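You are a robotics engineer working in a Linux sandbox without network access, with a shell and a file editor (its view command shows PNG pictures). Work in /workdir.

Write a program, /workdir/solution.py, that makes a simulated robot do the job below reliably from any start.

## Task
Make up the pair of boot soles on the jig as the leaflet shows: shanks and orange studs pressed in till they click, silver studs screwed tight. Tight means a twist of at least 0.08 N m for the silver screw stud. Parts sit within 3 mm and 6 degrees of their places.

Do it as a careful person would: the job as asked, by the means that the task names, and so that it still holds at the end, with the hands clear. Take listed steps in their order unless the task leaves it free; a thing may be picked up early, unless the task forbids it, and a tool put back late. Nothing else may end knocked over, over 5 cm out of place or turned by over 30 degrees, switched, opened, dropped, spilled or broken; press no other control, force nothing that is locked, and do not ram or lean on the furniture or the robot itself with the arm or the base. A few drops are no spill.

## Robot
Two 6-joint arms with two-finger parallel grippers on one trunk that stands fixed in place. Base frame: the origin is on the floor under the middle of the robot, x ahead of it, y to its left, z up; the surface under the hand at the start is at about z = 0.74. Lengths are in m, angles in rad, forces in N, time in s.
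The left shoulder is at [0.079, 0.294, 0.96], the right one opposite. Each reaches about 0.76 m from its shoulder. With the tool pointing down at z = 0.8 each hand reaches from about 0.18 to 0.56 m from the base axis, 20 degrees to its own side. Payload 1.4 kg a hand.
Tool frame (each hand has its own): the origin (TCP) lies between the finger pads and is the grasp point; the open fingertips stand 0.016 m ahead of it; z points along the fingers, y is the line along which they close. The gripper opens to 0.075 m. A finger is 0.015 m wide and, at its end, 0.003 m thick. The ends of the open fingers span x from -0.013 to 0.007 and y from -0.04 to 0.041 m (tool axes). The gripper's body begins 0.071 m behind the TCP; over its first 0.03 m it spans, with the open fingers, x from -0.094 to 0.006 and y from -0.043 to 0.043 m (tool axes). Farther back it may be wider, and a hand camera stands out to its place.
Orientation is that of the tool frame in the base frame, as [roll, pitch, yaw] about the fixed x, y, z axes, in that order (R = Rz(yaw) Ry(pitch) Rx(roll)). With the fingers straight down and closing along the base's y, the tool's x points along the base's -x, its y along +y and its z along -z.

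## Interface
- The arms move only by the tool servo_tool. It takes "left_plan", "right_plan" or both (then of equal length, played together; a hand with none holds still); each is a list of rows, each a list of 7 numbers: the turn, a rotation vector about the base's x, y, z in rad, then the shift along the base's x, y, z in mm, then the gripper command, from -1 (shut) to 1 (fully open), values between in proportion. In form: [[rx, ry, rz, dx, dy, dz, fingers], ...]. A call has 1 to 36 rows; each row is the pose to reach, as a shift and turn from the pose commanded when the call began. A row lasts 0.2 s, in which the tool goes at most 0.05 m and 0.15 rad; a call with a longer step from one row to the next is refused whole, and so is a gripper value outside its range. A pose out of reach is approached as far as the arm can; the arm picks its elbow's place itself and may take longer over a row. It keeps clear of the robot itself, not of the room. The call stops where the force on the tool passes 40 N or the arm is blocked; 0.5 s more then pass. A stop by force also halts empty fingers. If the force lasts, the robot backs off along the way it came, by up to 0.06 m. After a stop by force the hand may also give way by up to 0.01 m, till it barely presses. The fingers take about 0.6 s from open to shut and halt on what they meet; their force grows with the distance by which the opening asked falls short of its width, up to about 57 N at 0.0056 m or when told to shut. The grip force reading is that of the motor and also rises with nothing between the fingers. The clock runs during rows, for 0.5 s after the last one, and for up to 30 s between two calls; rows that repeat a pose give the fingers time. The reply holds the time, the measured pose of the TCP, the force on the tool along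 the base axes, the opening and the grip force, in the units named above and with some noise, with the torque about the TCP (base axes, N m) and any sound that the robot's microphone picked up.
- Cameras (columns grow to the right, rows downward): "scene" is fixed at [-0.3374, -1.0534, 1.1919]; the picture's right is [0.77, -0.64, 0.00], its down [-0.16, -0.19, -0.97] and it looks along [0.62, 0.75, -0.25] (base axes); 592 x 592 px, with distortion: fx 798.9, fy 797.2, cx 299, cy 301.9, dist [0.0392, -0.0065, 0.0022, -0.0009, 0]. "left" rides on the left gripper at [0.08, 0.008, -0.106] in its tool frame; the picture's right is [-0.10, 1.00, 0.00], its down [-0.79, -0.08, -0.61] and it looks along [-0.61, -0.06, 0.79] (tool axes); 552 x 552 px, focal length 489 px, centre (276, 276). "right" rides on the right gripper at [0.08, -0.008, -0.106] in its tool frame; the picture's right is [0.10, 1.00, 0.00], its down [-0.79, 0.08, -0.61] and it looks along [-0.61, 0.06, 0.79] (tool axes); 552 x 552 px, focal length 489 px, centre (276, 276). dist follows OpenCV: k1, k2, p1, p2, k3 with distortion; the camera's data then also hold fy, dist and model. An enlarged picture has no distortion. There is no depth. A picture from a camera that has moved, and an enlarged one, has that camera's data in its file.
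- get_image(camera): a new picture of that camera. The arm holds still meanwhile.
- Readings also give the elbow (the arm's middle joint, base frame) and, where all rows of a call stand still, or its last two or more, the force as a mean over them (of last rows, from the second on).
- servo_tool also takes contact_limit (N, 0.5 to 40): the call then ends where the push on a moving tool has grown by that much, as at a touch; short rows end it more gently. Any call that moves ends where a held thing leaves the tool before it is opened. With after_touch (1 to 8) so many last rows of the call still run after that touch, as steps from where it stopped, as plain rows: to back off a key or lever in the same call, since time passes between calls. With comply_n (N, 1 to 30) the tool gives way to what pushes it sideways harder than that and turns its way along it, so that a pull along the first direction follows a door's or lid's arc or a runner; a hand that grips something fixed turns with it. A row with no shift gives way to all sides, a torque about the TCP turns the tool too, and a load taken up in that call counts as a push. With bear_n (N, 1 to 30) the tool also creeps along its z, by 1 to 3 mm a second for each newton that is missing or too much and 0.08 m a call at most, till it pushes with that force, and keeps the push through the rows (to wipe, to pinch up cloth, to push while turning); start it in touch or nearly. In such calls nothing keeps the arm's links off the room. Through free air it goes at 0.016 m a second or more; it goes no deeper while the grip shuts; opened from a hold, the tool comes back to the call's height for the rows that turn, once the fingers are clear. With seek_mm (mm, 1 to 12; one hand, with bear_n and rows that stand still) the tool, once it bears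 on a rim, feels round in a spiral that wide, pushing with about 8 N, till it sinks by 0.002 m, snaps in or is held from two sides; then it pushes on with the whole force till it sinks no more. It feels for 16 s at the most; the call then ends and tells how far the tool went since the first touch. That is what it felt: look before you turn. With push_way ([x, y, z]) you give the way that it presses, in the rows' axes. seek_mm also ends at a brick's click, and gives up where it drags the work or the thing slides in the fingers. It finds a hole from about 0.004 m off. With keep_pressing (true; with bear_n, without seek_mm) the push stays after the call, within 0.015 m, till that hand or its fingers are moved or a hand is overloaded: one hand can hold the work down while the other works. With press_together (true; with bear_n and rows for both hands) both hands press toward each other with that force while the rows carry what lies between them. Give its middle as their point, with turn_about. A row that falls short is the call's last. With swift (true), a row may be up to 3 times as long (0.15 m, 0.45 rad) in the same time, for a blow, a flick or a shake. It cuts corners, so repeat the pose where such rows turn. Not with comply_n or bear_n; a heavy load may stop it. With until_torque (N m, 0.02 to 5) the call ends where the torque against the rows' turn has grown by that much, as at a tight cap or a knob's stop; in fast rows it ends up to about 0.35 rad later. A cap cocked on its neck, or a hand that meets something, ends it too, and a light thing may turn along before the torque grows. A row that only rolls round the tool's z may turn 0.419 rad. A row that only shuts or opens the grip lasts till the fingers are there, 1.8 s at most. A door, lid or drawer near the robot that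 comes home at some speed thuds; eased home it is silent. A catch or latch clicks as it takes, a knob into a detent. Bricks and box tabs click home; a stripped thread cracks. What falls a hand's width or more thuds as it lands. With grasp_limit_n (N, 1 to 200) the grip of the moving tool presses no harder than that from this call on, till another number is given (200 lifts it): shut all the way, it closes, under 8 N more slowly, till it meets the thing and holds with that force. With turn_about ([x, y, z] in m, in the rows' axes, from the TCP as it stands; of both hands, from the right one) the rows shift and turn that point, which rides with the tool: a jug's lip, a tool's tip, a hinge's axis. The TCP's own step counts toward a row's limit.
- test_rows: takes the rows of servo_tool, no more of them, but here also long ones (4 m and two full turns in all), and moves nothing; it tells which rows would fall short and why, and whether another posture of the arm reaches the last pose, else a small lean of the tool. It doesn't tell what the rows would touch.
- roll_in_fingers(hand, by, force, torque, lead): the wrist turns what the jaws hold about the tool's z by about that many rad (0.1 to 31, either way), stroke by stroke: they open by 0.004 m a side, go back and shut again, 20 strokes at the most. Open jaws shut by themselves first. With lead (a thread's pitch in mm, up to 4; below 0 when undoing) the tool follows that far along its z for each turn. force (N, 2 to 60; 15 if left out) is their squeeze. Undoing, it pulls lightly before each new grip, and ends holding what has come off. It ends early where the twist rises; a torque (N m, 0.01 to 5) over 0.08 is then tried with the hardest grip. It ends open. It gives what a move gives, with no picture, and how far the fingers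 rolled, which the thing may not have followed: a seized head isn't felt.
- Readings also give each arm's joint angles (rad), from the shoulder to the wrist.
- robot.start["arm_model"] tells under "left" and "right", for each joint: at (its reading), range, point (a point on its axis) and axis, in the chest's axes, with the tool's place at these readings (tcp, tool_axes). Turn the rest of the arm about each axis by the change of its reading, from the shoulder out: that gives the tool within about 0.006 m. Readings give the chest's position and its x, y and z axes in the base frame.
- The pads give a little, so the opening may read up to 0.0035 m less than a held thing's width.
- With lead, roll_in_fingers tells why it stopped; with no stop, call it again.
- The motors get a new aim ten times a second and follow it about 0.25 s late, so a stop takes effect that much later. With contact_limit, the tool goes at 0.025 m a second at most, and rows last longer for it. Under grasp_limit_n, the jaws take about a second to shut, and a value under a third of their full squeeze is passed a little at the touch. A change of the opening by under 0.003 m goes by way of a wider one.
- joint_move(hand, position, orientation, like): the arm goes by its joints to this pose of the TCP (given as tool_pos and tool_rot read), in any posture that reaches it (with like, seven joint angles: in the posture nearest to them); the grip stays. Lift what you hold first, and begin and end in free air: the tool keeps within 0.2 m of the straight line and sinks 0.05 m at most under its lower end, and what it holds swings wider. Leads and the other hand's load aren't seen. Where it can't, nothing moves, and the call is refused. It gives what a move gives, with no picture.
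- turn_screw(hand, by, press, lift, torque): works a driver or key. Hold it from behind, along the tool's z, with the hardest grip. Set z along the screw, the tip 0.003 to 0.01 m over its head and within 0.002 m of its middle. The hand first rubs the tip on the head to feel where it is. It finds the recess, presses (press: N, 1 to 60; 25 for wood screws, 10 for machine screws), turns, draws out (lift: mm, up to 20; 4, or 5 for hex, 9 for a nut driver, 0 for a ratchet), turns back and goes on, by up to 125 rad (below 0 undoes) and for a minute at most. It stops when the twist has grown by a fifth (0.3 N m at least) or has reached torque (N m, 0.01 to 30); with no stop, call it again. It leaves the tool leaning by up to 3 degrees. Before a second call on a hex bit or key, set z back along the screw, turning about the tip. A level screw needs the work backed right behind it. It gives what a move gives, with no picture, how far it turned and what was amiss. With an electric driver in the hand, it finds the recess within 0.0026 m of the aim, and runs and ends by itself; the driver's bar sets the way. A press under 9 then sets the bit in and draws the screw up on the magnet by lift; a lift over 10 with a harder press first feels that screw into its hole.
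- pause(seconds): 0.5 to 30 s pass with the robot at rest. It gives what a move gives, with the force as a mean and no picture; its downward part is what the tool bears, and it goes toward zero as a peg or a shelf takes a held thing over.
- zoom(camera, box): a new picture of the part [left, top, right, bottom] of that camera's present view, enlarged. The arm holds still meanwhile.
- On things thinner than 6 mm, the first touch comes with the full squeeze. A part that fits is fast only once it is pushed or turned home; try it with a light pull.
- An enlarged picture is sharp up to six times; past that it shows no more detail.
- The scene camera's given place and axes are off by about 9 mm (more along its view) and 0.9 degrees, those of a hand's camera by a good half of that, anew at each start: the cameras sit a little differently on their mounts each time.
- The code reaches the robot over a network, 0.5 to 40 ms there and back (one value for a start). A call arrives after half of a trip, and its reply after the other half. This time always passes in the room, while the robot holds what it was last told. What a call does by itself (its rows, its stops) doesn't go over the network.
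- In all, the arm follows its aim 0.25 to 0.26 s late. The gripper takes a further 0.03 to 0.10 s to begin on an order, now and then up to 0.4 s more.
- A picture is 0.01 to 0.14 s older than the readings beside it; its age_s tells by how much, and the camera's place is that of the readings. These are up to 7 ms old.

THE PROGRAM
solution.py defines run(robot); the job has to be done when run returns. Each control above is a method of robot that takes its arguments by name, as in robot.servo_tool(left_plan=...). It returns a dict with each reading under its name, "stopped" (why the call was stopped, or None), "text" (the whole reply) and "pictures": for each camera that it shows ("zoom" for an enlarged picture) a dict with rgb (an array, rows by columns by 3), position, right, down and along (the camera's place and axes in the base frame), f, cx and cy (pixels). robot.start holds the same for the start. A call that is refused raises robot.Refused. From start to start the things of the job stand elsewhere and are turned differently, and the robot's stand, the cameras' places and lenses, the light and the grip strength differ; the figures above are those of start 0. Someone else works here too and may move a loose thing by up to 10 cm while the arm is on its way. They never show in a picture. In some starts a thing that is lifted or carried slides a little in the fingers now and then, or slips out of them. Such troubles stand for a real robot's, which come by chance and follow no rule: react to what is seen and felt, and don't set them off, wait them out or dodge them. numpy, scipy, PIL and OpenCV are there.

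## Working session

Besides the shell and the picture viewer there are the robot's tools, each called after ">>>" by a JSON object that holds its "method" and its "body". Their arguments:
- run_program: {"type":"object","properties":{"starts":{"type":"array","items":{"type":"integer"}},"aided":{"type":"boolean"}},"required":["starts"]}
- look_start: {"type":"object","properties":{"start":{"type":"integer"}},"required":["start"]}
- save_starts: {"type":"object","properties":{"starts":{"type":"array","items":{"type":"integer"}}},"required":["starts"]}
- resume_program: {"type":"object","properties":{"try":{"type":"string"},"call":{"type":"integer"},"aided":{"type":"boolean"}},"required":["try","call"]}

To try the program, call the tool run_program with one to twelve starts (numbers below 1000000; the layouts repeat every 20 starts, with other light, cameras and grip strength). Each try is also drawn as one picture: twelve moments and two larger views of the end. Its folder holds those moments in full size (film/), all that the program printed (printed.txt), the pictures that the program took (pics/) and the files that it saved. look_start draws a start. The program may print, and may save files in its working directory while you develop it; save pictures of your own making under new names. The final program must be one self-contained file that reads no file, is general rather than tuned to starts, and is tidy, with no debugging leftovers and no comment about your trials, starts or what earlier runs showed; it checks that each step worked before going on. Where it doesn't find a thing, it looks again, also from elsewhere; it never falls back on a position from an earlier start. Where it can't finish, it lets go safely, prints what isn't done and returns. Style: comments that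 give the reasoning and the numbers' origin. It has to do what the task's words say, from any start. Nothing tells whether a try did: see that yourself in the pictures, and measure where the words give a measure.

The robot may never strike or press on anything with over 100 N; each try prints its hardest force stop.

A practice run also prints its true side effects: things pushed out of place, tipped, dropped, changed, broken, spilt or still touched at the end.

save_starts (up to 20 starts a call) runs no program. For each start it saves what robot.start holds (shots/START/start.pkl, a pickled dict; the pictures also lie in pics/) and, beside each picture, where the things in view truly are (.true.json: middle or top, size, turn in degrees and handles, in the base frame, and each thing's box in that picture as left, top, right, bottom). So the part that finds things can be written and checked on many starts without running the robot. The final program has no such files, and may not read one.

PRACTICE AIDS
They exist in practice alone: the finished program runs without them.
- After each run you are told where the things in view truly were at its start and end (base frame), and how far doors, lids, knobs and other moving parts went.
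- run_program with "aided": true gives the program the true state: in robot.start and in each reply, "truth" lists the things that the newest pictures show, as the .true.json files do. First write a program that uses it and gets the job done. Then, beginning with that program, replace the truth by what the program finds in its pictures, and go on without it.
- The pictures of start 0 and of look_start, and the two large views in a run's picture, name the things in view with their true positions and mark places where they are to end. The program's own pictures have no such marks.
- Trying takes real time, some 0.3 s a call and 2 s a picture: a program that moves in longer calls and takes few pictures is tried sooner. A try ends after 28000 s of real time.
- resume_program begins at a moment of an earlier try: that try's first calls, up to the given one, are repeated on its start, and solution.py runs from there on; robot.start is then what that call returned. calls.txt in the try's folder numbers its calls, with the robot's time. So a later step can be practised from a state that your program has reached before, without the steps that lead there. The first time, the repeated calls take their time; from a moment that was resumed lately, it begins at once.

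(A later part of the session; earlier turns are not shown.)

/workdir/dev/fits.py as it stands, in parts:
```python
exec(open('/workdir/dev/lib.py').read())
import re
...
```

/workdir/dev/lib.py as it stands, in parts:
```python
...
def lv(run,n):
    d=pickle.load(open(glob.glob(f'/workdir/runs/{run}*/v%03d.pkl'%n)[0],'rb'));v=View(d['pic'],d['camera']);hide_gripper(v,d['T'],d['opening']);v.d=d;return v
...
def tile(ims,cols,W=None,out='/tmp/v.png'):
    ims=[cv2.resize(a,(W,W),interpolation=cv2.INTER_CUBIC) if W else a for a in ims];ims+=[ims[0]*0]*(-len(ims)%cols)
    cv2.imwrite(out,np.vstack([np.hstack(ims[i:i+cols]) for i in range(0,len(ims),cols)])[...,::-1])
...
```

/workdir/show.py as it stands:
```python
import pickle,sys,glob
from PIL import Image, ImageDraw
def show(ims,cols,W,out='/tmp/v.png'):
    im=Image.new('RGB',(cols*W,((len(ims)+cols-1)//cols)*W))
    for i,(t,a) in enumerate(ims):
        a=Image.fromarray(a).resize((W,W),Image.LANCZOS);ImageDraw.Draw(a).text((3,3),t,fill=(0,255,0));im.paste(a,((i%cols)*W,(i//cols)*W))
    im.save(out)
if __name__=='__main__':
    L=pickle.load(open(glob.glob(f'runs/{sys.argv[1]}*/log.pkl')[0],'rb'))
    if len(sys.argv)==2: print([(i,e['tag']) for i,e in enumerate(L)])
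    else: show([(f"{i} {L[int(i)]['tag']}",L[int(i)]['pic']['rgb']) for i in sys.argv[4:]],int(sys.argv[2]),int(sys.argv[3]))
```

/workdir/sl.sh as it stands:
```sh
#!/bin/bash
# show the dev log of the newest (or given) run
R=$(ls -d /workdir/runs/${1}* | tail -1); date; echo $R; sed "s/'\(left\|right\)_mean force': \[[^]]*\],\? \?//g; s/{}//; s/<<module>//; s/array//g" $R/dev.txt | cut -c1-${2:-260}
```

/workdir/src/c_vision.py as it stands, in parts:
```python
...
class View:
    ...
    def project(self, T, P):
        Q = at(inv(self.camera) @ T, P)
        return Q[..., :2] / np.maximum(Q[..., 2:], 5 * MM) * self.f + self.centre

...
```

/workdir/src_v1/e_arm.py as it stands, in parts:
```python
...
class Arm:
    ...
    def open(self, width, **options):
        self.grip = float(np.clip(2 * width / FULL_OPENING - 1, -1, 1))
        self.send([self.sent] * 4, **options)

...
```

```bash
cd /workdir; python3 dev/stat.py 028 | cut -c1-330
```

```text
/workdir/runs/028_start26
  1 right right sole 05:46:18 41s tilt 28.7 held [32.0 1.8 -5.6]  (-0.4,0.1,17.3 | -0.8,-0.6,16.9) (-0.9,0.2,6.1 | -0.9,0.2,6.3) (-0.8,0.1,0.3 | -0.8,0.0,0.4) 3
  2 left left sole 05:47:15 33s tilt 27.9 held [32.1 -1.9 -5.1]  (-0.3,-0.2,16.9 | -0.5,0.3,16.4) (-0.4,-0.1,7.1 | -0.4,-0.2,6.6) (-0.4,-0.5,0.4 | -0.4,-0.4,0.4) 3
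  3 right clamp bar 05:48:01 82s tilt 42.7 held [7.6 -0.1 21.5]  (-3.8,-5.4,16.5 | -3.2,-5.8,16.6) (-0.3,-0.2,6.4 | 0.2,-0.5,4.9) (-0.0,0.2,1.7 | -0.2,0.3,0.5) (0.3,0.4,0.1 | 0.2,0.5,0.3) 4 Trying again: the clamp bar lay askew.
  4 right shank 05:50:13 38s tilt 26.3 held [2.8 -0.5 21.0]  (-2.6,-2.6,7.6) (0.0,-0.0,1.5) 2
  5 left shank 05:51:17 59s tilt 25.6 held [3.3 -0.2 20.8]  (-3.1,1.5,7.2) (0.9,0.2,1.3) 2
  6 left orange stud 05:52:51 39s tilt 45.4 held [10.5 -0.1 17.5]  (-0.1,4.4,6.9) (-0.5,-0.2,0.8) 2
  7 left orange stud 05:53:57 41s tilt 39.7 held [8.7 -0.3 20.1]  (-2.0,3.7,7.1) (-1.0,-0.2,1.3) 2
  8 left orange stud 05:55:06 30s tilt 33.9 held [8.0 0.1 20.6]  (-2.8,4.6,7.0) (-0.7,-0.1,1.0) 2
  9 left orange stud 05:56:05 163s tilt 34.0 held [5.3 -0.0 18.8]  (-1.4,2.4,7.0) (-7.5,-0.9,2.7) (-1.0,2.1,9.3) (0.9,0.1,7.1) (3.7,-1.2,6.9) (-1.9,3.2,7.2) (3.2,-0.0,6.6) (4.2,3.2,6.6) (1.0,1.7,6.5) (6.4,-0.9,6.3) (-3.9,4.3,6.6) 11 Trying again: the orange stud does not show in the fingers as it should. Trying again: the orange
/workdir/runs/028_start29
  1 right right sole 05:47:04 38s tilt 28.3 held [30.4 1.2 -3.6]  (-0.2,-0.0,17.6 | -0.6,-0.6,16.5) (-0.3,-0.1,5.8 | -0.3,-0.1,5.6) (-0.6,0.2,1.1 | -0.6,0.3,1.1) 3
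  2 left left sole 05:47:57 60s tilt 28.2 held [31.1 -1.2 -3.6]  (-1.1,-0.6,18.8 | -1.4,0.1,18.2) (-0.6,-0.6,4.6 | -0.5,-0.7,4.2) (-0.3,-0.5,1.2 | -0.2,-0.7,1.1) 3 Trying again: the left arm was stopped: stopped in row 12 (left hand): the held thing left the tool; the commanded pose is now the measured one.
  3 right clamp bar 05:49:27 67s tilt 42.9 held [6.0 0.1 19.7]  (-3.8,-5.0,14.3 | -3.8,-5.0,14.3) (-0.1,0.2,7.7 | -0.2,0.2,5.9) (0.4,1.1,0.9 | 0.3,1.1,-0.0) 3 Trying again: the clamp bar lay askew.
  4 right shank 05:51:06 46s tilt 25.4 held [5.0 -0.0 22.4]  (-4.1,-1.3,7.6) (0.7,0.5,1.3) 2
  5 left shank 05:52:17 43s tilt 26.1 held [4.9 -0.3 20.6]  (-2.4,1.9,7.4) (0.7,0.2,0.7) 2
  6 left orange stud 05:53:24 36s tilt 42.6 held [9.5 -0.2 18.8]  (-4.1,5.1,6.9) (-0.8,-0.2,1.0) 2
  7 left orange stud 05:54:26 33s tilt 40.8 held [7.3 -0.0 17.9]  (-2.1,3.3,6.7) (-0.7,-0.2,1.0) 2
  8 left orange stud 05:55:22 35s tilt 35.1 held [8.4 0.3 20.4]  (-1.6,4.4,6.7) (-0.5,-0.3,0.8) 2
  9 left orange stud 05:56:26 30s tilt 27.5 held [5.0 0.1 20.0]  (-2.7,4.6,6.5) (-0.7,0.1,1.0) 2
  10 right orange stud 05:57:24 66s tilt 55.6 held [12.0 -0.4 17.3]  (-2.7,-2.9,6.5) (2.1,0.3,6.3) (3.0,-0.3,6.4) (-1.4,-0.4,0.9) (-1.4,-0.3,1.3) 5
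  11 right orange stud 05:59:27 35s tilt 45.0 held [11.2 0.0 17.6]  (-2.7,-4.4,6.8) (0.1,-0.0,0.9) 2
  12 right orange stud 06:00:29 40s tilt 40.5 held [9.0 0.0 18.8]  (-2.7,-3.8,6.8) (-0.1,-0.1,0.9) 2
  13 right orange stud 06:01:48 39s tilt 34.0 held [5.7 -0.1 19.9]  (-3.1,-3.3,6.7) (-0.5,-0.2,1.0) 2
/workdir/runs/028_start30
  1 right right sole 05:46:18 36s tilt 27.8 held [30.7 1.3 -3.8]  (-0.5,-0.2,17.0 | -0.8,-0.6,16.1) (-0.6,0.2,7.0 | -0.6,0.2,6.6) (-0.4,-0.0,0.7 | -0.4,-0.0,0.2) 3
  2 left left sole 05:47:11 33s tilt 28.5 held [31.7 -1.5 -4.6]  (-0.6,-0.2,17.9 | -0.8,0.2,16.7) (-1.1,-0.4,4.8 | -1.0,-0.5,4.5) (-0.8,-0.4,0.8 | -0.7,-0.7,1.1) 3
  3 right clamp bar 05:47:55 51s tilt 35.3 held [3.7 -0.2 20.9]  (-5.6,-4.4,14.4 | -5.1,-4.8,14.3) (-0.3,-0.0,7.6 | 0.0,-0.3,6.4) (-0.0,-0.1,2.3 | -0.2,-0.0,0.9) (1.0,0.5,-0.2 | 0.8,0.6,0.5) 4
  4 right shank 05:49:20 40s tilt 25.7 held [4.3 -0.3 19.7]  (-3.4,-2.5,7.0) (0.1,0.0,1.6) 2
  5 left shank 05:50:26 42s tilt 25.2 held [5.3 -0.3 18.9]  (-3.4,3.4,6.5) (0.3,-0.1,1.6) 2
  6 left orange stud 05:51:37 34s tilt 39.5 held [7.4 -0.1 19.0]  (-2.1,3.2,6.6) (0.4,-0.1,0.7) 2
  7 left orange stud 05:52:36 36s tilt 35.4 held [5.5 -0.2 20.2]  (-2.8,4.5,6.6) (-1.0,-0.2,1.1) 2
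  8 left orange stud 05:53:35 32s tilt 30.1 held [5.1 -0.0 20.2]  (-2.9,3.6,6.6) (0.3,0.0,-0.1) 2
  9 left orange stud 05:54:30 35s tilt 26.5 held [3.7 0.0 19.5]  (-3.0,3.2,6.8) (-0.4,-0.1,0.8) 2
  10 right orange stud 05:55:28 37s tilt 42.7 held [10.4 -0.6 18.0]  (-1.2,-4.4,6.8) (-1.0,-0.6,-1.5) 2
  11 right orange stud 05:56:32 38s tilt 39.3 held [8.5 -0.8 19.6]  (-2.7,-4.2,6.8) (-1.1,-0.7,-1.8) 2
  12 right orange stud 05:57:43 34s tilt 33.3 held [6.1 -0.1 19.0]  (-2.9,-3.6,6.9) (-0.6,0.1,1.0) 2
  13 right orange stud 05:58:45 31s tilt 27.5 held [5.2 -0.2 19.3]  (-1.9,-2.0,6.7) (-0.6,0.1,1.0) 2
/workdir/runs/028_start31
  1 right right sole 05:46:14 40s tilt 28.2 held [31.6 1.4 -3.6]  (-0.5,0.0,16.3 | -0.8,-0.5,15.4) (-0.8,0.5,6.2 | -0.8,0.5,6.1) (-0.7,0.3,1.2 | -0.8,0.2,1.3) 3
  2 left left sole 05:47:12 33s tilt 28.6 held [33.4 -1.3 -3.8]  (-0.7,-0.4,16.0 | -0.8,-0.1,14.5) (-1.0,-0.4,4.7 | -1.0,-0.5,4.3) (-0.8,-0.4,1.4 | -0.8,-0.5,0.9) 3
  3 right clamp bar 05:47:56 69s tilt 43.0 held [5.5 0.6 20.9]  (-5.1,-5.8,14.2 | -4.8,-6.0,14.2) (-0.1,0.6,6.7 | -0.2,0.7,5.5) (-0.1,0.7,1.1 | -0.3,0.8,0.3) 3 Trying again: the clamp bar lay askew.
  4 right shank 05:49:45 41s tilt 25.6 held [3.9 0.1 20.6]  (-3.3,-1.1,7.3) (0.2,-0.1,0.7) 2
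  5 left shank 05:50:49 68s tilt 25.5 held [4.6 -0.1 19.4]  (-3.9,3.6,6.7) (-0.0,-0.2,2.6) 2 Trying again: the shank is no longer where it was seen.
  6 left orange stud 05:52:39 38s tilt 38.9 held [9.1 -0.2 20.0]  (-2.4,4.8,6.7) (0.2,-0.2,-0.4) 2
  7 left orange stud 05:53:41 43s tilt 34.2 held [7.4 -0.0 18.4]  (-3.9,3.9,6.6) (-0.5,-0.1,1.1) 2
  8 left orange stud 05:54:52 39s tilt 27.3 held [3.4 0.3 18.8]  (-5.2,2.3,6.4) (-0.4,0.2,1.0) 2 heard': 'pop'} 6.2s
  9 left orange stud 05:56:08 45s tilt 25.5 held [4.1 -0.0 19.4]  (-4.5,2.8,6.4) (-1.0,0.0,-0.6) 2 Trying again: the orange stud does not show in the fingers as it should. Trying again: the orange stud does not show in the fingers as it should. Trying again: the orange stud does not show in the fingers as it should.
  10 right orange stud 05:57:45 92s tilt 53.5 held [10.1 -0.1 16.7]  (-4.5,-2.2,6.5) (2.0,-0.0,6.3) (3.4,0.6,6.3) (0.8,2.4,6.3) (4.2,1.0,6.2) (-1.8,-0.3,0.3) (-2.1,-0.3,1.6) 7
  11 right orange stud 06:00:49 31s tilt 43.9 held [10.1 -0.1 19.0]  (-1.7,-3.0,6.9) (-1.0,-0.2,1.1) 2
  12 right orange stud 06:01:52 50s tilt 39.0 held [6.8 -0.1 19.8]  (-3.8,-1.6,7.0) (3.9,-0.3,6.6) (4.4,1.7,6.7) (-1.0,0.0,1.2) 4
  13 right orange stud 06:03:58 35s tilt 31.6 held [5.8 -0.3 20.0]  (-3.4,-3.4,7.0) (-0.1,0.0,0.8) 2
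/workdir/runs/028_start32
  1 right right sole 05:47:05 32s tilt 28.2 held [31.4 1.5 -4.2]  (-0.9,-0.1,16.9 | -1.2,-0.7,16.5) (-0.0,-0.3,7.7 | 0.0,-0.3,7.2) (-0.8,0.2,0.2 | -0.7,0.3,0.4) 3
  2 left left sole 05:47:47 33s tilt 28.2 held [30.8 -1.5 -4.0]  (-0.6,-0.3,18.0 | -0.8,0.0,17.2) (-0.8,-0.4,6.7 | -0.8,-0.4,5.9) (-0.5,-0.3,0.6 | -0.5,-0.5,0.4) 3
  3 right clamp bar 05:48:37 71s tilt 42.8 held [6.6 -0.1 18.6]  (-2.7,-6.7,15.9 | -2.4,-6.8,16.1) (-1.0,-1.3,7.7 | -1.1,-1.3,5.8) (-0.1,-0.6,0.5 | -0.0,-0.7,0.6) 3 Trying again: the clamp bar lay askew.
  4 right shank 05:50:27 48s tilt 26.2 held [4.1 0.3 21.1]  (-0.7,-3.5,7.6) (1.3,-0.3,0.9) 2
  5 left shank 05:51:48 43s tilt 24.9 held [4.2 0.1 19.5]  (-4.3,4.0,6.2) (0.1,-0.3,1.4) 2
  6 left orange stud 05:52:56 36s tilt 37.7 held [7.5 0.0 18.3]  (-5.0,3.3,6.7) (-0.3,-0.3,0.8) 2
  7 left orange stud 05:53:54 40s tilt 33.4 held [6.5 0.2 17.8]  (-7.6,3.9,6.2) (-1.4,0.0,1.2) 2
  8 left orange stud 05:55:01 37s tilt 27.8 held [5.1 0.6 19.5]  (-5.5,3.9,6.6) (-1.0,0.5,-0.8) 2
  9 left orange stud 05:56:00 35s tilt 26.1 held [4.4 0.2 19.9]  (-3.1,2.4,6.5) (-1.2,0.1,-0.8) 2
  10 right orange stud 05:57:00 59s tilt 50.7 held [9.6 0.3 17.7]  (-1.8,-3.4,6.7) (2.2,1.1,6.4) (2.6,0.6,6.5) (-1.9,-0.1,-0.2) 4
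  11 right orange stud 05:58:47 34s tilt 42.5 held [9.1 0.0 18.6]  (-2.9,-3.0,7.0) (-0.9,0.2,1.1) 2
  12 right orange stud 05:59:43 32s tilt 37.5 held [8.4 0.1 18.7]  (-1.9,-4.2,7.0) (-0.3,0.1,-0.2) 2
  13 right orange stud 06:00:41 36s tilt 32.7 held [6.0 0.3 19.8]  (-1.8,-4.0,7.0) (-0.5,-0.2,1.1) 2
/workdir/runs/028_start33
  1 right right sole 05:46:16 36s tilt 28.3 held [32.1 2.0 -4.6]  (-0.4,0.0,16.3 | -0.4,0.1,15.3) (-0.8,0.4,7.7 | -0.8,0.4,7.6) (-0.1,0.0,0.1 | -0.1,-0.1,0.1) 3
  2 left left sole 05:47:09 44s tilt 28.4 held [30.8 -1.5 -3.9]  (5.9,-2.7,24.6 | 5.7,-2.5,26.4) (-0.6,-0.5,18.3 | -0.8,-0.1,17.2) (-0.7,-0.5,6.8 | -0.6,-0.8,6.3) (-0.4,-0.2,0.6 | -0.2,-0.5,0.4) 4
  3 right clamp bar 05:48:10 46s tilt 42.8 held [3.8 -0.1 23.4]  (-4.8,-5.0,15.2 | -4.9,-4.9,14.2) (0.3,0.8,9.0 | 0.9,0.4,8.2) (0.8,0.7,0.7 | 0.5,0.9,0.2) 3
  4 right shank 05:49:27 36s tilt 26.5 held [4.1 0.2 23.1]  (-2.6,-3.8,7.5) (0.4,-0.3,0.9) 2
  5 left shank 05:50:31 42s tilt 25.5 held [5.4 -0.2 19.8]  (-2.9,4.4,6.8) (0.6,0.0,1.3) 2
  6 left orange stud 05:51:39 46s tilt 40.6 held [8.7 -1.0 19.8]  (-3.6,3.7,6.6) (2.6,-0.5,6.4) (-1.6,-1.3,-1.0) 3
  7 left orange stud 05:53:05 35s tilt 36.4 held [7.5 -0.5 19.7]  (-2.0,4.3,6.8) (-0.9,-0.5,-0.8) 2
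  8 left orange stud 05:54:01 33s tilt 30.0 held [5.5 0.5 19.8]  (-1.7,2.0,6.6) (-0.5,-0.1,0.9) 2
  9 left orange stud 05:55:00 29s tilt 25.7 held [4.5 0.1 19.5]  (-3.9,1.8,6.8) (-0.8,-0.0,1.2) 2
  10 right orange stud 05:55:52 79s tilt 53.4 held [9.7 0.1 17.5]  (-2.7,-5.8,6.7) (3.0,-1.6,6.5) (1.3,-0.7,6.2) (-2.1,-0.1,0.9) (-1.9,-0.3,1.0) 5
  11 right orange stud 05:58:35 46s tilt 40.4 held [8.4 -0.1 18.8]  (-3.0,-4.8,7.0) (3.7,2.3,6.5) (-0.7,-0.1,1.0) 3
  12 right orange stud 06:00:00 52s tilt 36.7 held [6.9 -0.0 19.6]  (-2.6,-3.2,6.8) (2.0,3.4,6.8) (4.2,1.2,6.4) (-0.6,-0.1,1.2) 4
  13 right orange stud 06:01:51 65s tilt 32.3 held [5.0 -0.2 19.9]  (-2.9,-3.4,7.1) (1.1,1.6,6.4) (2.3,0.1,6.7) (-0.7,0.0,1.3) 4
```

```bash
cd /workdir && ./sl.sh 028_start31 230 | awk '/===== 8/{p=1} /===== 9/{p=0} p' | grep -v "TEXT\|LAND\|land<\|fit see_jig" | cut -c1-230
```

```text
===== 8 left orange stud 05:54:52
#225 t=397.9  left go<take<once  (3, ([-2.2, 1.6, 17.3])) -> [654.2 75.0 814.0] F [1.2, -0.4, -0.1] M [0.02, -0.04, 0.0] w 0.0274 0.1   0.9s
#226 t=401.1  left go<take<once  (13, ([-97.2, 168.8, -14.4])) -> [557.4 245.5 809.2] F [-1.0, 0.7, 0.8] M [0.0, 0.0, -0.02] w 0.0327 0.0   2.7s
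#227 pic 81 left ['take', 'once'] 0.9s
   fit see share 1.00 n 57 x [-0.7 0.1 -0.6 0.0 -0.0 -0.0 -0.2 0.0] doubt [1.2 0.2 0.9 0.3 0.3 2.0] T [543.6 237.1 751.9] [0.0 -0.0 -6.2]
#229 t=404.7  left press<take<once  (3, ([-8.2, 0.6, -9.4])) -> [563.3 233.9 781.0] F [2.5, -0.1, 2.2] M [0.06, 0.06, -0.02] w 0.0327 0.1   1.6s
   PRESS (2,)  moved [-0.4 -0.4 -0.9] [-0.0 0.2 -0.0]
#230 pic 82 left ['take', 'once'] 0.9s
   fit see share 1.00 n 63 x [-0.1 0.1 -0.0 -0.0 -0.0 -0.1 -0.4 0.0] doubt [0.4 0.1 0.2 0.3 0.3 1.9] T [543.5 237.2 751.4] [-0.0 -0.0 -6.3]
#232 t=408.7  left jaws<take<once  (3, ([0.0, 0.0, 0.0])) -> [563.3 234.6 781.4] F [-2.3, 0.1, 0.4] M [-0.03, 0.01, 0.01] w 0.0137 58.2   2.5s
#233 t=412.9  left go<enter<once  (18, ([38.8, -197.5, 30.6])) -> [604.5 39.4 813.9] F [-3.1, 2.2, -0.5] M [-0.01, 0.01, -0.01] w 0.0136 58.6   5.6s
#234 pic 83 left ['see_work', 'enter'] 0.9s
   fit measure share 0.89 n 31 x [0.2 0.2 0.5 1.9 0.3 0.0 -0.2 0.3] doubt [1.0 0.2 0.6 1.2 1.3 1.5] T [588.3 46.8 781.3] [1.9 -0.4 -26.7]
#236 t=416.8  left press<enter<once  (4, ([-7.4, 3.8, -13.1])) -> [605.8 30.6 799.1] F [-2.7, 1.6, 0.8] M [-0.01, -0.03, 0.04] w 0.0136 58.2   2.8s
   PRESS (2,)  moved [-2.7 -0.4 -5.8] [0.2 0.5 0.1]
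#237 pic 84 left ['see_work', 'enter'] 1.0s
   fit measure share 0.97 n 28 x [0.1 0.0 -0.0 0.1 -0.2 -0.0 -0.1 0.0] doubt [1.0 0.2 0.5 1.1 1.4 1.5] T [589.4 37.7 766.4] [-0.1 0.0 -26.5]
   MISS orange stud [[-5.2, 2.3, 6.4]] lean [0.1 0.0 0.2] held [3.3 0.2 18.9] tilt 27.1
#239 pic 85 left ['see_work', 'enter'] 1.0s
   fit measure share 1.00 n 24 x [0.2 0.1 -0.0 -0.0 0.1 0.0 -0.3 0.0] doubt [1.0 0.3 0.6 1.7 1.4 1.5] T [595.9 31.2 762.7] [-0.3 -0.3 -26.5]
#241 pic 86 left ['see_work', 'enter'] 1.0s
   fit measure share 1.00 n 35 x [-0.3 -0.1 -0.0 0.4 0.4 0.0 -0.1 0.4] doubt [1.0 0.2 0.5 1.1 1.3 1.5] T [594.7 32.8 769.3] [0.4 0.3 -26.4]
#243 pic 87 left ['see_work', 'enter'] 0.9s
   fit measure share 0.97 n 35 x [-0.2 0.1 0.1 0.3 0.6 0.0 -0.1 0.3] doubt [1.0 0.2 0.5 1.0 1.3 1.5] T [598.5 32.2 773.0] [0.4 0.1 -26.2]
#245 pic 88 left ['see_work', 'enter'] 1.0s
   fit measure share 1.00 n 36 x [-0.2 0.0 0.1 0.2 0.5 0.0 -0.1 0.3] doubt [1.0 0.2 0.5 1.0 1.3 1.5] T [597.3 32.6 772.6] [0.5 0.5 -26.7]
#246 t=430.5  left press<enter<once  (12, ([-7.3, 3.8, -13.4])) -> [612.8 25.6 795.1] F [2.9, -2.4, -0.7] M [0.04, -0.05, 0.0] w 0.0136 57.9   9.3s
   PRESS (2,) {'stir': 1.5} moved [-0.7 -0.3 -10.0] [0.2 0.7 0.1]
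#247 pic 89 left ['see_work', 'enter'] 1.5s
   fit measure share 1.00 n 25 x [0.1 0.1 0.0 0.0 0.1 -0.0 -0.1 0.0] doubt [1.0 0.3 0.5 1.7 1.4 1.5] T [596.6 32.7 762.4] [0.6 1.3 -26.6]
   MISS orange stud [[-0.4, 0.2, 1.0]] lean [1.1 1.2 -0.0] held [3.4 0.3 18.8] tilt 27.3
#248 t=431.9  left press<push<push_held  (4, ([-11.2, 5.8, -19.3])) -> [611.9 25.2 793.5] F [8.4, -3.4, 5.0] M [0.05, 0.03, -0.03] w 0.0136 57.6   5.9s
   PRESS (5,)  moved [-0.7 -0.7 -1.6] [-0.1 -0.1 -0.2]
#249 t=433.3  left press<push<push_held  (4, ([-10.1, 5.1, -15.6])) -> [611.0 25.8 791.6] F [-0.1, -0.3, 2.2] M [0.04, -0.07, 0.01] w 0.0136 58.4  {'heard': 'snap'} 5.3s
   PRESS (7.5,)  moved [-1.1 0.1 -1.8] [0.1 0.3 -0.0]
#250 t=435.0  left press<push<push_held  (6, ([28.6, -14.7, 48.3])) -> [612.8 25.1 802.6] F [-1.6, 1.4, -0.3] M [0.01, -0.04, 0.04] w 0.0136 58.5  {'heard': 'pop'} 6.2s
   PRESS (0,)  moved [2.1 0.0 10.6] [-0.3 -0.9 0.1]
#251 t=436.1  left jaws<let_go<press_in  (3, ([0.0, 0.0, 0.0])) -> [612.8 25.2 800.7] F [0.7, -0.4, 0.6] M [0.05, -0.02, 0.0] w 0.0275 0.0   1.8s
CHECKPOINT orange stud 251
```

```bash
cd /workdir && ./sl.sh 028_start29 230 | awk '/===== 10/{p=1} /===== 11/{p=0} p' | grep -v "TEXT\|fit see_jig\|land<" | cut -c1-200
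```

```text
===== 10 right orange stud 05:57:24
#262 t=461.7  left go<park<use  (22, ([-311.1, 257.5, 155.9])) -> [297.4 357.4 942.4] F [0.4, -0.1, -0.4] M [0.04, 0.04, 0.0] w 0.0276 0.0   4.6s
#263 t=465.6  right go<take<once  (16, ([208.3, 65.8, -156.2])) -> [491.0 -293.7 785.4] F [-0.4, 0.4, 1.2] M [0.0, 0.03, 0.04] w 0.0329 0.1   3.4s
#264 pic 91 right ['take', 'once'] 1.2s
   fit see share 0.90 n 57 x [-0.8 0.1 -1.9 -0.0 -0.0 -0.0 -0.7 0.0] doubt [1.5 0.2 0.5 0.3 0.3 2.0] T [518.1 -285.0 750.6] [-0.0 -0.0 -18.3]
   LAND lead [2.4 1.5 -1.6] [0.3 -0.5 -0.2] off [-0.6 -0.6 1.0] [-0.0 -0.3 0.2]
#266 t=469.2  right press<take<once  (3, ([-8.8, 0.2, -8.8])) -> [493.9 -285.0 757.8] F [-0.3, 0.5, 1.0] M [0.0, -0.03, 0.03] w 0.0329 0.0   2.4s
   PRESS (2,)  moved [-4.1 1.1 -5.4] [0.1 0.9 -0.1]
#267 pic 92 right ['take', 'once'] 1.2s
   fit see share 0.77 n 48 x [1.5 0.4 -0.0 -0.0 -0.0 0.1 -0.5 0.0] doubt [1.2 0.1 0.2 0.3 0.3 2.0] T [519.6 -285.1 749.2] [-0.0 -0.0 -18.1]
   LAND lead [2.2 1.1 -2.0] [0.3 -0.5 -0.2] off [0.5 0.7 0.6] [-0.1 0.0 0.0]
#269 t=473.4  right jaws<take<once  (3, ([0.0, 0.0, 0.0])) -> [502.4 -285.2 761.0] F [-1.8, -0.3, 0.7] M [0.0, 0.01, 0.02] w 0.0137 53.1   2.3s
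#270 t=478.1  right go<enter<once  (20, ([153.6, 257.1, 32.1])) -> [655.1 -30.1 793.6] F [-1.8, -1.3, 1.3] M [-0.05, 0.03, 0.06] w 0.0136 53.1   6.2s
#271 pic 93 right ['see_work', 'enter'] 1.3s
   fit measure share 0.86 n 49 x [0.5 -0.5 0.3 -1.7 1.1 -0.1 -0.5 -0.5] doubt [1.0 0.1 0.2 0.8 1.2 1.5] T [669.8 -23.3 782.8] [-2.1 0.7 25.2]
   LAND lead [1.8 2.6 -4.7] [0.2 0.1 -0.0] off [1.0 0.1 1.3] [0.2 -0.4 -0.0]
#273 t=482.0  right press<enter<once  (4, ([-9.5, -4.5, -17.5])) -> [656.5 -22.5 777.0] F [0.8, 0.2, 2.0] M [0.0, 0.0, 0.02] w 0.0136 53.0   3.0s
   PRESS (2,)  moved [-1.6 0.2 -3.6] [-0.3 0.5 0.0]
#274 pic 94 right ['see_work', 'enter'] 1.0s
   fit measure share 0.94 n 48 x [0.5 0.1 -0.1 -0.9 1.4 -0.1 -0.8 -0.5] doubt [1.1 0.1 0.2 0.9 1.2 1.5] T [671.2 -15.0 766.4] [-1.1 1.3 25.1]
   MISS orange stud [[-2.7, -2.9, 6.5]] lean [-1.5 0.8 -0.2] held [11.9 -0.5 17.2] tilt 50.5
   LAND lead [1.9 2.8 -3.7] [0.2 -0.0 0.2] off [-0.0 -0.4 -1.6] [-0.0 0.2 -0.3]
#276 pic 95 right ['see_work', 'enter'] 1.1s
   fit measure share 0.98 n 51 x [0.4 0.0 -0.1 -0.2 1.2 -0.1 -0.7 -0.6] doubt [1.1 0.1 0.2 0.8 1.1 1.5] T [673.1 -11.3 766.6] [-0.3 1.5 24.9]
#277 t=488.1  right press<enter<once  (12, ([-9.5, -4.6, -17.7])) -> [659.4 -17.8 776.4] F [-1.1, -0.7, 2.1] M [-0.02, 0.0, 0.0] w 0.0132 53.1   7.4s
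   PRESS (2,) {'stir': 1.5} moved [1.6 0.9 -0.5] [0.1 -0.4 0.0]
#278 pic 96 right ['see_work', 'enter'] 1.1s
   fit measure share 1.00 n 49 x [0.4 0.0 -0.1 -0.2 0.7 -0.0 -0.7 -0.6] doubt [1.1 0.1 0.1 0.9 1.1 1.5] T [674.2 -9.8 766.1] [-0.6 1.7 24.9]
   MISS orange stud [[2.1, 0.3, 6.3]] lean [-1.1 1.4 -0.4] held [12.0 -0.5 17.3] tilt 52.1
   LAND lead [1.6 1.9 -4.2] [0.3 -0.0 0.1] off [0.4 1.6 0.9] [-0.2 -0.0 0.1]
#280 pic 97 right ['see_work', 'enter'] 1.0s
   fit measure share 1.00 n 54 x [0.7 0.0 -0.1 0.2 0.6 -0.0 -0.5 -0.8] doubt [1.0 0.1 0.1 0.8 1.1 1.5] T [675.1 -8.6 769.2] [0.1 0.8 25.3]
   LAND lead [1.9 1.7 -4.3] [0.3 -0.2 -0.0] off [-0.5 0.3 0.1] [0.1 0.2 0.2]
#282 pic 98 right ['see_work', 'enter'] 1.5s
   fit measure share 1.00 n 54 x [0.6 0.0 -0.1 0.5 0.5 -0.0 -0.3 -0.8] doubt [1.0 0.1 0.1 0.8 1.1 1.5] T [675.0 -10.2 768.7] [0.7 0.9 25.3]
#283 t=496.9  right press<enter<once  (12, ([-9.7, -4.7, -18.3])) -> [660.0 -18.8 775.4] F [0.3, -0.2, 1.8] M [0.02, 0.01, 0.04] w 0.0136 52.4   8.5s
   PRESS (2,) {'stir': 1.5} moved [0.3 -0.4 -3.0] [0.1 -0.1 -0.2]
#284 pic 99 right ['see_work', 'enter'] 1.1s
   fit measure share 0.98 n 49 x [0.4 0.1 -0.1 -0.1 0.4 -0.0 -0.3 -0.7] doubt [1.1 0.1 0.1 0.8 1.1 1.5] T [675.2 -10.5 765.7] [0.5 1.1 25.1]
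   MISS orange stud [[3.0, -0.3, 6.4]] lean [0.1 0.9 -0.2] held [12.0 -0.5 17.3] tilt 54.5
   LAND lead [1.7 1.6 -3.9] [0.1 -0.1 0.2] off [0.4 0.1 -0.6] [0.2 -0.0 -0.4]
#286 pic 100 right ['see_work', 'enter'] 1.1s
   fit measure share 0.98 n 57 x [0.5 0.0 -0.1 -0.1 0.1 0.0 -0.2 -0.8] doubt [1.0 0.1 0.1 0.8 1.1 1.5] T [672.4 -11.0 767.8] [0.4 0.0 24.9]
#287 t=503.0  right press<enter<once  (12, ([-9.9, -4.7, -18.4])) -> [655.6 -20.6 770.1] F [0.5, -0.1, 1.2] M [-0.01, -0.01, -0.03] w 0.0136 53.4   8.1s
   PRESS (2,) {'stir': 1.5} moved [-1.5 -0.6 -7.3] [-0.4 0.3 -0.0]
#288 pic 101 right ['see_work', 'enter'] 1.2s
   fit measure share 1.00 n 37 x [0.2 0.1 -0.0 0.1 -0.2 0.0 -0.4 0.0] doubt [1.1 0.2 0.1 1.0 1.1 1.5] T [670.9 -12.4 760.5] [0.2 0.2 24.9]
   MISS orange stud [[-1.4, -0.4, 0.9]] lean [0.0 0.1 -0.6] held [12.0 -0.4 17.3] tilt 55.2
#289 t=504.7  right press<push<push_held  (5, ([-15.7, -7.5, -26.3])) -> [654.9 -20.8 768.2] F [1.2, 0.6, 3.8] M [-0.04, 0.06, -0.01] w 0.0136 53.2   6.0s
   PRESS (5,)  moved [-0.7 0.1 -1.9] [-0.1 -0.0 0.0]
#290 t=506.1  right press<push<push_held  (4, ([-14.2, -6.7, -21.0])) -> [654.7 -21.3 767.4] F [-1.7, -1.4, 6.1] M [0.0, 0.01, -0.02] w 0.0136 52.8   5.1s
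   PRESS (7.5,)  moved [-0.4 -0.4 -0.8] [-0.1 0.1 0.0]
#291 t=507.9  right press<push<push_held  (4, ([-14.9, -7.1, -20.0])) -> [657.4 -20.2 770.4] F [-0.2, 0.3, 0.6] M [0.01, -0.06, 0.0] w 0.0136 53.5 stopped in row 4 (right hand): the arm was blocked; t
   PRESS (10,)  moved [2.8 -0.1 3.1] [0.3 -0.6 0.1]
#292 t=509.1  right press<push<push_held  (3, ([0.1, 2.9, 3.3])) -> [656.8 -19.2 770.4] F [1.4, 0.0, -0.6] M [0.01, 0.01, 0.02] w 0.0136 53.0   3.5s
   PRESS (0,)  moved [-0.1 1.2 -0.0] [-0.0 0.1 0.1]
#293 pic 102 right ['see_work', 'proud'] 1.2s
   fit measure share 0.97 n 36 x [0.2 0.0 -0.0 0.2 -0.2 0.0 -0.4 0.0] doubt [1.1 0.2 0.1 1.0 1.1 1.5] T [672.2 -11.0 760.9] [0.4 -0.3 25.1]
   MISS orange stud [[-1.4, -0.3, 1.3]] lean [0.4 -0.3 -0.6] held [12.0 -0.4 17.3] tilt 55.6
   PROUD 1.1
#294 t=510.6  right jaws<let_go<press_in  (3, ([0.0, 0.0, 0.0])) -> [655.0 -19.7 768.9] F [-0.2, 1.0, -0.3] M [0.01, -0.03, -0.03] w 0.0266 0.1   2.0s
#295 t=511.9  right go<push_on_top<persist  (3, ([-2.4, -2.5, 17.1])) -> [651.2 -21.3 781.6] F [0.1, -0.5, -1.3] M [0.02, -0.09, 0.0] w 0.0266 0.1   0.9s
#296 t=514.1  right go<push_on_top<persist  (8, ([0.1, -3.1, 2.2])) -> [652.0 -26.3 790.4] F [-3.6, -1.9, 0.3] M [0.02, -0.01, 0.04] w 0.0001 41.5   1.5s
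   LAND lead [4.1 1.0 2.1] [0.5 -1.1 -0.3] off [0.3 1.2 1.2] [-0.2 0.4 0.0]
   LAND lead [4.4 0.4 1.9] [0.5 -1.1 -0.4] off [-0.6 0.9 0.3] [-0.1 0.0 0.1]
#299 t=520.8  right press<push<push_on_top  (6, ([-23.8, -11.2, -42.5])) -> [657.5 -17.9 779.9] F [0.5, 0.5, 4.1] M [-0.01, -0.02, 0.01] w 0.0001 40.3  {'heard': 'snap'} 4.3s
   PRESS (5,)  moved [1.7 -0.4 -3.4] [0.2 -0.3 -0.4]
#300 t=522.6  right press<push<push_on_top  (6, ([23.8, 11.2, 42.5])) -> [657.8 -17.4 781.6] F [-4.0, -1.8, 0.2] M [0.03, -0.02, 0.0] w 0.0001 40.8   5.9s
   PRESS (0,)  moved [0.5 0.3 1.7] [0.0 0.0 -0.1]
CHECKPOINT orange stud 300
```

```bash
cd /workdir && ./sl.sh 028_start26 230 | awk '/===== 9/{p=1} p' | grep -v "TEXT\|fit see_jig\|land<\|LAND" | cut -c1-200 | head -48
```

```text
===== 9 left orange stud 05:56:05
#244 t=431.6  left go<take<once  (4, ([1.2, 1.8, 21.6])) -> [609.5 43.1 799.2] F [-0.1, 0.3, -0.4] M [-0.01, -0.03, 0.0] w 0.0275 0.1   1.4s
#245 t=435.0  left go<take<once  (14, ([-64.3, 204.8, -15.9])) -> [542.6 250.6 790.9] F [-0.2, 0.7, 0.1] M [0.02, 0.04, -0.04] w 0.0327 0.0   3.1s
#246 pic 85 left ['take', 'once'] 1.1s
   fit see share 1.00 n 58 x [0.4 0.4 -0.2 0.0 -0.0 0.0 -0.5 0.0] doubt [1.3 0.2 0.8 0.3 0.3 2.0] T [563.6 238.1 752.3] [0.0 -0.0 -11.8]
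#248 t=438.6  left press<take<once  (3, ([-7.6, 0.6, -8.4])) -> [549.9 238.7 765.9] F [-5.2, -0.1, 1.3] M [-0.02, -0.08, 0.04] w 0.0327 0.1   1.7s
   PRESS (2,)  moved [-3.6 0.1 -5.3] [0.4 0.9 0.3]
#249 pic 86 left ['take', 'once'] 1.0s
   fit see share 1.00 n 66 x [-0.4 0.6 -0.0 0.0 -0.0 -0.1 -0.6 0.0] doubt [0.4 0.1 0.2 0.3 0.3 1.9] T [563.3 238.7 751.6] [0.0 -0.0 -11.9]
#251 t=442.6  left jaws<take<once  (3, ([0.0, 0.0, 0.0])) -> [553.0 239.8 767.1] F [-0.9, 0.1, 0.1] M [-0.02, -0.01, 0.0] w 0.0135 57.9   1.9s
#252 t=446.5  left go<enter<once  (16, ([53.7, -131.2, 29.3])) -> [605.6 109.9 797.4] F [-1.2, 1.3, 0.7] M [0.04, 0.02, -0.06] w 0.0134 58.1   5.5s
#253 pic 87 left ['see_work', 'enter'] 1.0s
   fit measure share 0.79 n 31 x [0.5 0.4 1.4 2.6 0.5 -0.0 -0.2 0.4] doubt [1.0 0.2 0.5 1.0 1.3 1.5] T [615.9 107.0 782.6] [2.5 0.1 -20.3]
#255 t=450.2  left press<enter<once  (3, ([-7.3, 2.8, -11.4])) -> [608.5 102.0 782.2] F [1.7, 0.9, 2.8] M [0.03, 0.08, -0.01] w 0.0134 58.3   2.7s
   PRESS (2,)  moved [-0.5 -0.7 -2.7] [0.2 0.1 -0.1]
#256 pic 88 left ['see_work', 'enter'] 1.1s
   fit measure share 0.72 n 28 x [-0.3 -0.1 0.0 -0.4 0.4 0.0 -0.0 0.4] doubt [1.0 0.2 0.5 1.2 1.3 1.5] T [618.7 98.5 767.4] [0.2 0.2 -20.0]
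   MISS orange stud [[-1.4, 2.4, 7.0]] lean [0.2 0.2 0.1] held [5.6 0.3 18.2] tilt 29.9
#258 pic 89 left ['see_work', 'enter'] 1.6s
   fit measure share 0.68 n 27 x [-0.5 0.1 0.2 -0.2 0.4 -0.0 0.3 0.2] doubt [1.0 0.2 0.5 1.2 1.3 1.5] T [618.9 97.3 768.0] [-0.1 0.8 -19.9]
#260 pic 90 left ['see_work', 'enter'] 1.1s
   fit measure share 0.78 n 31 x [-0.4 0.1 0.2 0.5 0.4 -0.0 0.1 0.2] doubt [1.0 0.2 0.5 1.1 1.3 1.5] T [621.5 94.2 770.7] [0.5 0.2 -20.0]
#262 pic 91 left ['see_work', 'enter'] 1.0s
   fit measure share 0.80 n 32 x [-0.4 0.1 0.2 0.2 0.4 0.0 0.2 0.2] doubt [1.0 0.2 0.5 1.1 1.3 1.5] T [621.4 94.6 770.0] [0.4 -0.1 -20.0]
#264 pic 92 left ['see_work', 'enter'] 1.0s
   fit measure share 0.80 n 32 x [-0.4 0.0 0.2 -0.5 0.1 0.0 0.3 0.2] doubt [1.0 0.2 0.4 1.1 1.3 1.5] T [618.4 95.5 767.6] [-0.0 0.2 -20.0]
#265 t=463.8  left press<enter<once  (11, ([-7.5, 2.9, -11.6])) -> [607.4 99.3 775.7] F [3.0, -0.6, 2.0] M [0.03, 0.04, -0.03] w 0.0134 58.1   9.1s
   PRESS (2,) {'stir': 1.5} moved [0.2 0.1 -6.8] [-0.0 -0.1 0.1]
#266 pic 93 left ['see_work', 'enter'] 1.0s
   fit measure share 0.28 n 7 x [-0.0 -0.3 0.1 0.5 -0.1 0.0 -0.0 0.0] doubt [1.1 0.3 0.5 1.8 1.5 1.5] T [618.9 95.1 760.7] [0.4 0.0 -19.9]
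   fit measure share 0.63 n 19 x [-6.1 -0.7 1.9 -4.5 -2.1 -0.3 0.5 0.0] doubt [2.6 0.8 1.1 5.0 3.8 5.8] T [613.0 96.8 762.5] [-4.9 -1.2 -20.1]
   fit measure share 0.65 n 20 x [-1.2 -0.1 0.7 -1.3 -0.7 -0.1 0.2 0.0] doubt [2.2 0.6 1.0 3.7 3.3 4.4] T [611.9 97.2 763.2] [-6.3 -1.6 -20.2]
   MISS orange stud [[-7.5, -0.9, 2.7]] lean [-6.4 -0.4 -0.2] held [10.0 -0.4 13.1] tilt 31.3
#267 t=465.3  left press<push<push_held  (4, ([-10.9, 4.2, -16.3])) -> [606.5 99.2 774.7] F [0.5, -0.3, 4.3] M [0.01, -0.02, -0.01] w 0.0134 58.0   5.4s
   PRESS (5,)  moved [-0.8 -0.4 -1.0] [0.0 -0.0 0.0]
#268 t=466.6  left press<push<push_held  (4, ([-9.9, 3.7, -13.3])) -> [606.4 100.1 774.1] F [-1.0, 1.2, 5.1] M [0.05, -0.04, -0.01] w 0.0134 57.5   5.5s
   PRESS (7.5,)  moved [-0.4 0.8 -0.6] [0.2 0.3 -0.1]
#269 t=468.0  left press<push<push_held  (4, ([-9.8, 3.9, -12.7])) -> [606.0 99.9 773.6] F [-0.2, 1.2, 8.6] M [0.03, -0.07, -0.04] w 0.0134 58.0   5.0s
   PRESS (10,)  moved [-0.3 -0.3 -0.5] [0.2 0.1 0.0]
#270 t=469.9  left press<push<push_held  (7, ([38.2, -14.7, 53.9])) -> [608.2 99.2 777.0] F [0.2, -0.4, -0.2] M [0.03, -0.05, -0.01] w 0.0134 57.7   6.7s
   PRESS (0,)  moved [2.3 0.1 3.5] [-0.5 -0.5 0.0]
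#271 pic 94 left ['see_work', 'proud'] 1.1s
   fit measure share 0.50 n 16 x [-0.7 -0.2 -0.1 0.1 -0.5 0.0 0.7 0.0] doubt [1.0 0.3 0.5 1.7 1.4 1.5] T [612.0 97.1 764.4] [-6.3 -2.2 -20.1]
   fit measure share 0.50 n 17 x [-3.2 -0.0 1.4 -1.2 -3.4 0.6 0.3 0.0] doubt [2.4 0.7 1.2 4.7 4.5 5.7] T [609.7 98.3 765.7] [-8.1 -4.8 -19.5]
   fit measure share 0.47 n 17 x [-0.7 0.0 0.5 -0.2 -1.0 -0.2 0.1 0.0] doubt [2.0 0.4 1.2 3.3 3.7 4.4] T [609.0 98.6 766.1] [-8.4 -5.7 -19.6]
   fit measure share 0.47 n 17 x [-4.1 0.3 1.8 -0.6 -1.9 -0.5 0.3 0.0] doubt [2.5 0.5 1.2 3.4 4.5 5.8] T [608.9 98.9 766.0] [-7.2 -3.5 -20.6]
   fit measure share 0.46 n 18 x [-1.2 0.1 0.7 -0.3 0.4 0.0 0.2 0.0] doubt [2.1 0.4 1.1 3.0 3.6 4.4] T [607.8 99.5 766.6] [-7.4 -3.0 -20.5]
   fit measure share 0.51 n 18 x [-2.9 -0.2 1.3 -2.1 -3.9 0.7 0.2 0.0] doubt [2.3 0.3 1.1 2.9 4.3 5.7] T [609.8 98.0 765.7] [-9.1 -5.1 -19.3]
```

```bash
cd /workdir && cat > /tmp/a.py <<'E'
exec(open('/workdir/dev/lib.py').read())
ims=[]
def crop(run,n,k=4,half=55):
    v=lv(run,n)
    c=v.project(v.d['T'],np.array([[0.004,0,0.014]]))[0];x,y=int(c[0])-half,int(c[1])-half
    A=cv2.warpAffine(v.rgb,np.array([[k,0,-x*k+(k-1)/2],[0,k,-y*k+(k-1)/2]],float),(2*half*k,)*2,flags=cv2.INTER_CUBIC)
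    cv2.putText(A,str(n),(5,20),0,0.7,(255,255,0),2);return A
for n in (86,87,92,93,94,95,96,97): ims.append(crop('028_start26',n))
for n in (92,93,98,102): ims.append(crop('028_start29',n))
tile(ims,4)
E
python3 /tmp/a.py; ./sl.sh 028_start26 230 | awk '/===== 9/{p=1} p' | grep -v "TEXT\|fit see_jig\|land<\|LAND" | cut -c1-200 | sed -n '49,75p'
```

```text
   fit measure share 0.52 n 17 x [-0.7 0.1 0.5 -0.1 -0.8 -0.2 0.1 0.0] doubt [2.0 0.5 1.2 3.9 3.8 4.4] T [609.2 98.4 766.1] [-9.3 -5.9 -19.5]
PRINT Trying again: the orange stud does not show in the fingers as it should.
#272 t=472.8  left go<enter<once  (10, ([4.1, 6.9, 10.7])) -> [610.0 107.0 792.2] F [-1.2, 1.2, -0.7] M [-0.01, 0.02, 0.01] w 0.0134 58.1   4.6s
#273 pic 95 left ['see_work', 'enter'] 1.0s
   fit measure share 0.28 n 11 x [0.5 -0.2 0.6 1.3 0.2 -0.0 -0.3 0.0] doubt [1.0 0.3 0.6 1.6 1.4 1.5] T [614.8 106.0 780.0] [1.1 0.1 -20.1]
   fit measure share 0.68 n 27 x [-0.3 1.4 1.4 5.8 3.4 0.0 -0.1 -0.1] doubt [2.4 0.1 1.3 1.2 2.2 5.7] T [614.6 107.8 780.8] [6.2 2.5 -20.0]
   fit measure share 0.68 n 27 x [-0.2 0.0 0.1 0.2 0.6 -0.1 -0.0 -0.2] doubt [2.1 0.2 1.0 1.2 2.0 4.4] T [614.4 107.8 781.0] [6.5 3.1 -20.1]
#275 t=476.6  left press<enter<once  (3, ([-7.5, 2.8, -11.8])) -> [613.6 100.4 781.6] F [1.2, -0.8, 2.5] M [0.03, 0.09, 0.0] w 0.0134 58.2   2.5s
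   PRESS (2,)  moved [-0.7 -0.5 -1.9] [-0.1 -0.0 -0.1]
#276 pic 96 left ['see_work', 'enter'] 1.1s
   fit measure share 0.75 n 30 x [0.6 -0.1 -0.6 -0.7 0.1 0.0 -0.8 -0.7] doubt [1.0 0.2 0.4 1.1 1.3 1.5] T [619.9 99.1 769.5] [-0.1 -0.1 -20.2]
   MISS orange stud [[-1.0, 2.1, 9.3]] lean [-0.1 -0.1 -0.1] held [9.3 0.9 12.8] tilt 32.8
#278 pic 97 left ['see_work', 'enter'] 1.5s
   fit measure share 0.77 n 30 x [-0.1 -0.1 0.1 0.0 0.7 -0.0 -0.2 -0.0] doubt [1.0 0.2 0.4 1.1 1.3 1.5] T [621.2 95.8 768.1] [0.1 0.9 -20.2]
#280 pic 98 left ['see_work', 'enter'] 1.0s
   fit measure share 0.78 n 31 x [0.0 -0.0 0.0 0.5 -0.1 0.0 -0.0 -0.3] doubt [1.0 0.2 0.4 1.1 1.3 1.5] T [620.9 95.4 770.2] [0.4 -0.5 -20.2]
#281 t=485.1  left press<enter<once  (11, ([-7.9, 3.0, -12.0])) -> [609.3 98.9 781.4] F [0.6, -0.2, 1.2] M [-0.05, 0.01, 0.02] w 0.0134 57.8   6.5s
   PRESS (2,) {'stir': 1.5} moved [-1.0 -0.2 -2.7] [0.1 -0.1 0.2]
#282 pic 99 left ['see_work', 'enter'] 1.0s
   fit measure share 0.70 n 28 x [-0.1 0.0 0.1 -0.1 0.5 -0.0 -0.1 0.0] doubt [1.0 0.2 0.4 1.1 1.3 1.5] T [619.8 95.6 767.6] [0.5 -0.1 -19.9]
   MISS orange stud [[0.9, 0.1, 7.1]] lean [0.4 -0.1 0.1] held [6.0 0.4 17.6] tilt 33.6
#284 pic 100 left ['see_work', 'enter'] 1.0s
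   fit measure share 0.82 n 33 x [-0.2 0.0 -0.0 -0.2 0.1 0.0 0.1 -0.2] doubt [1.0 0.2 0.4 1.1 1.3 1.5] T [621.0 94.1 767.5] [-0.1 0.1 -20.3]
#285 t=490.7  left press<enter<once  (11, ([-7.9, 3.0, -12.0])) -> [611.7 97.4 781.0] F [1.1, -0.1, 2.6] M [-0.01, 0.04, 0.0] w 0.0134 58.1   6.7s
   PRESS (2,) {'stir': 1.5} moved [1.0 0.3 -0.4] [0.1 -0.3 0.3]
#286 pic 101 left ['see_work', 'enter'] 1.0s
   fit measure share 0.80 n 32 x [-0.3 -0.0 0.1 -0.2 0.1 0.0 0.1 -0.1] doubt [1.0 0.2 0.4 1.1 1.3 1.5] T [622.1 94.0 767.2] [-0.2 -0.0 -20.1]
```

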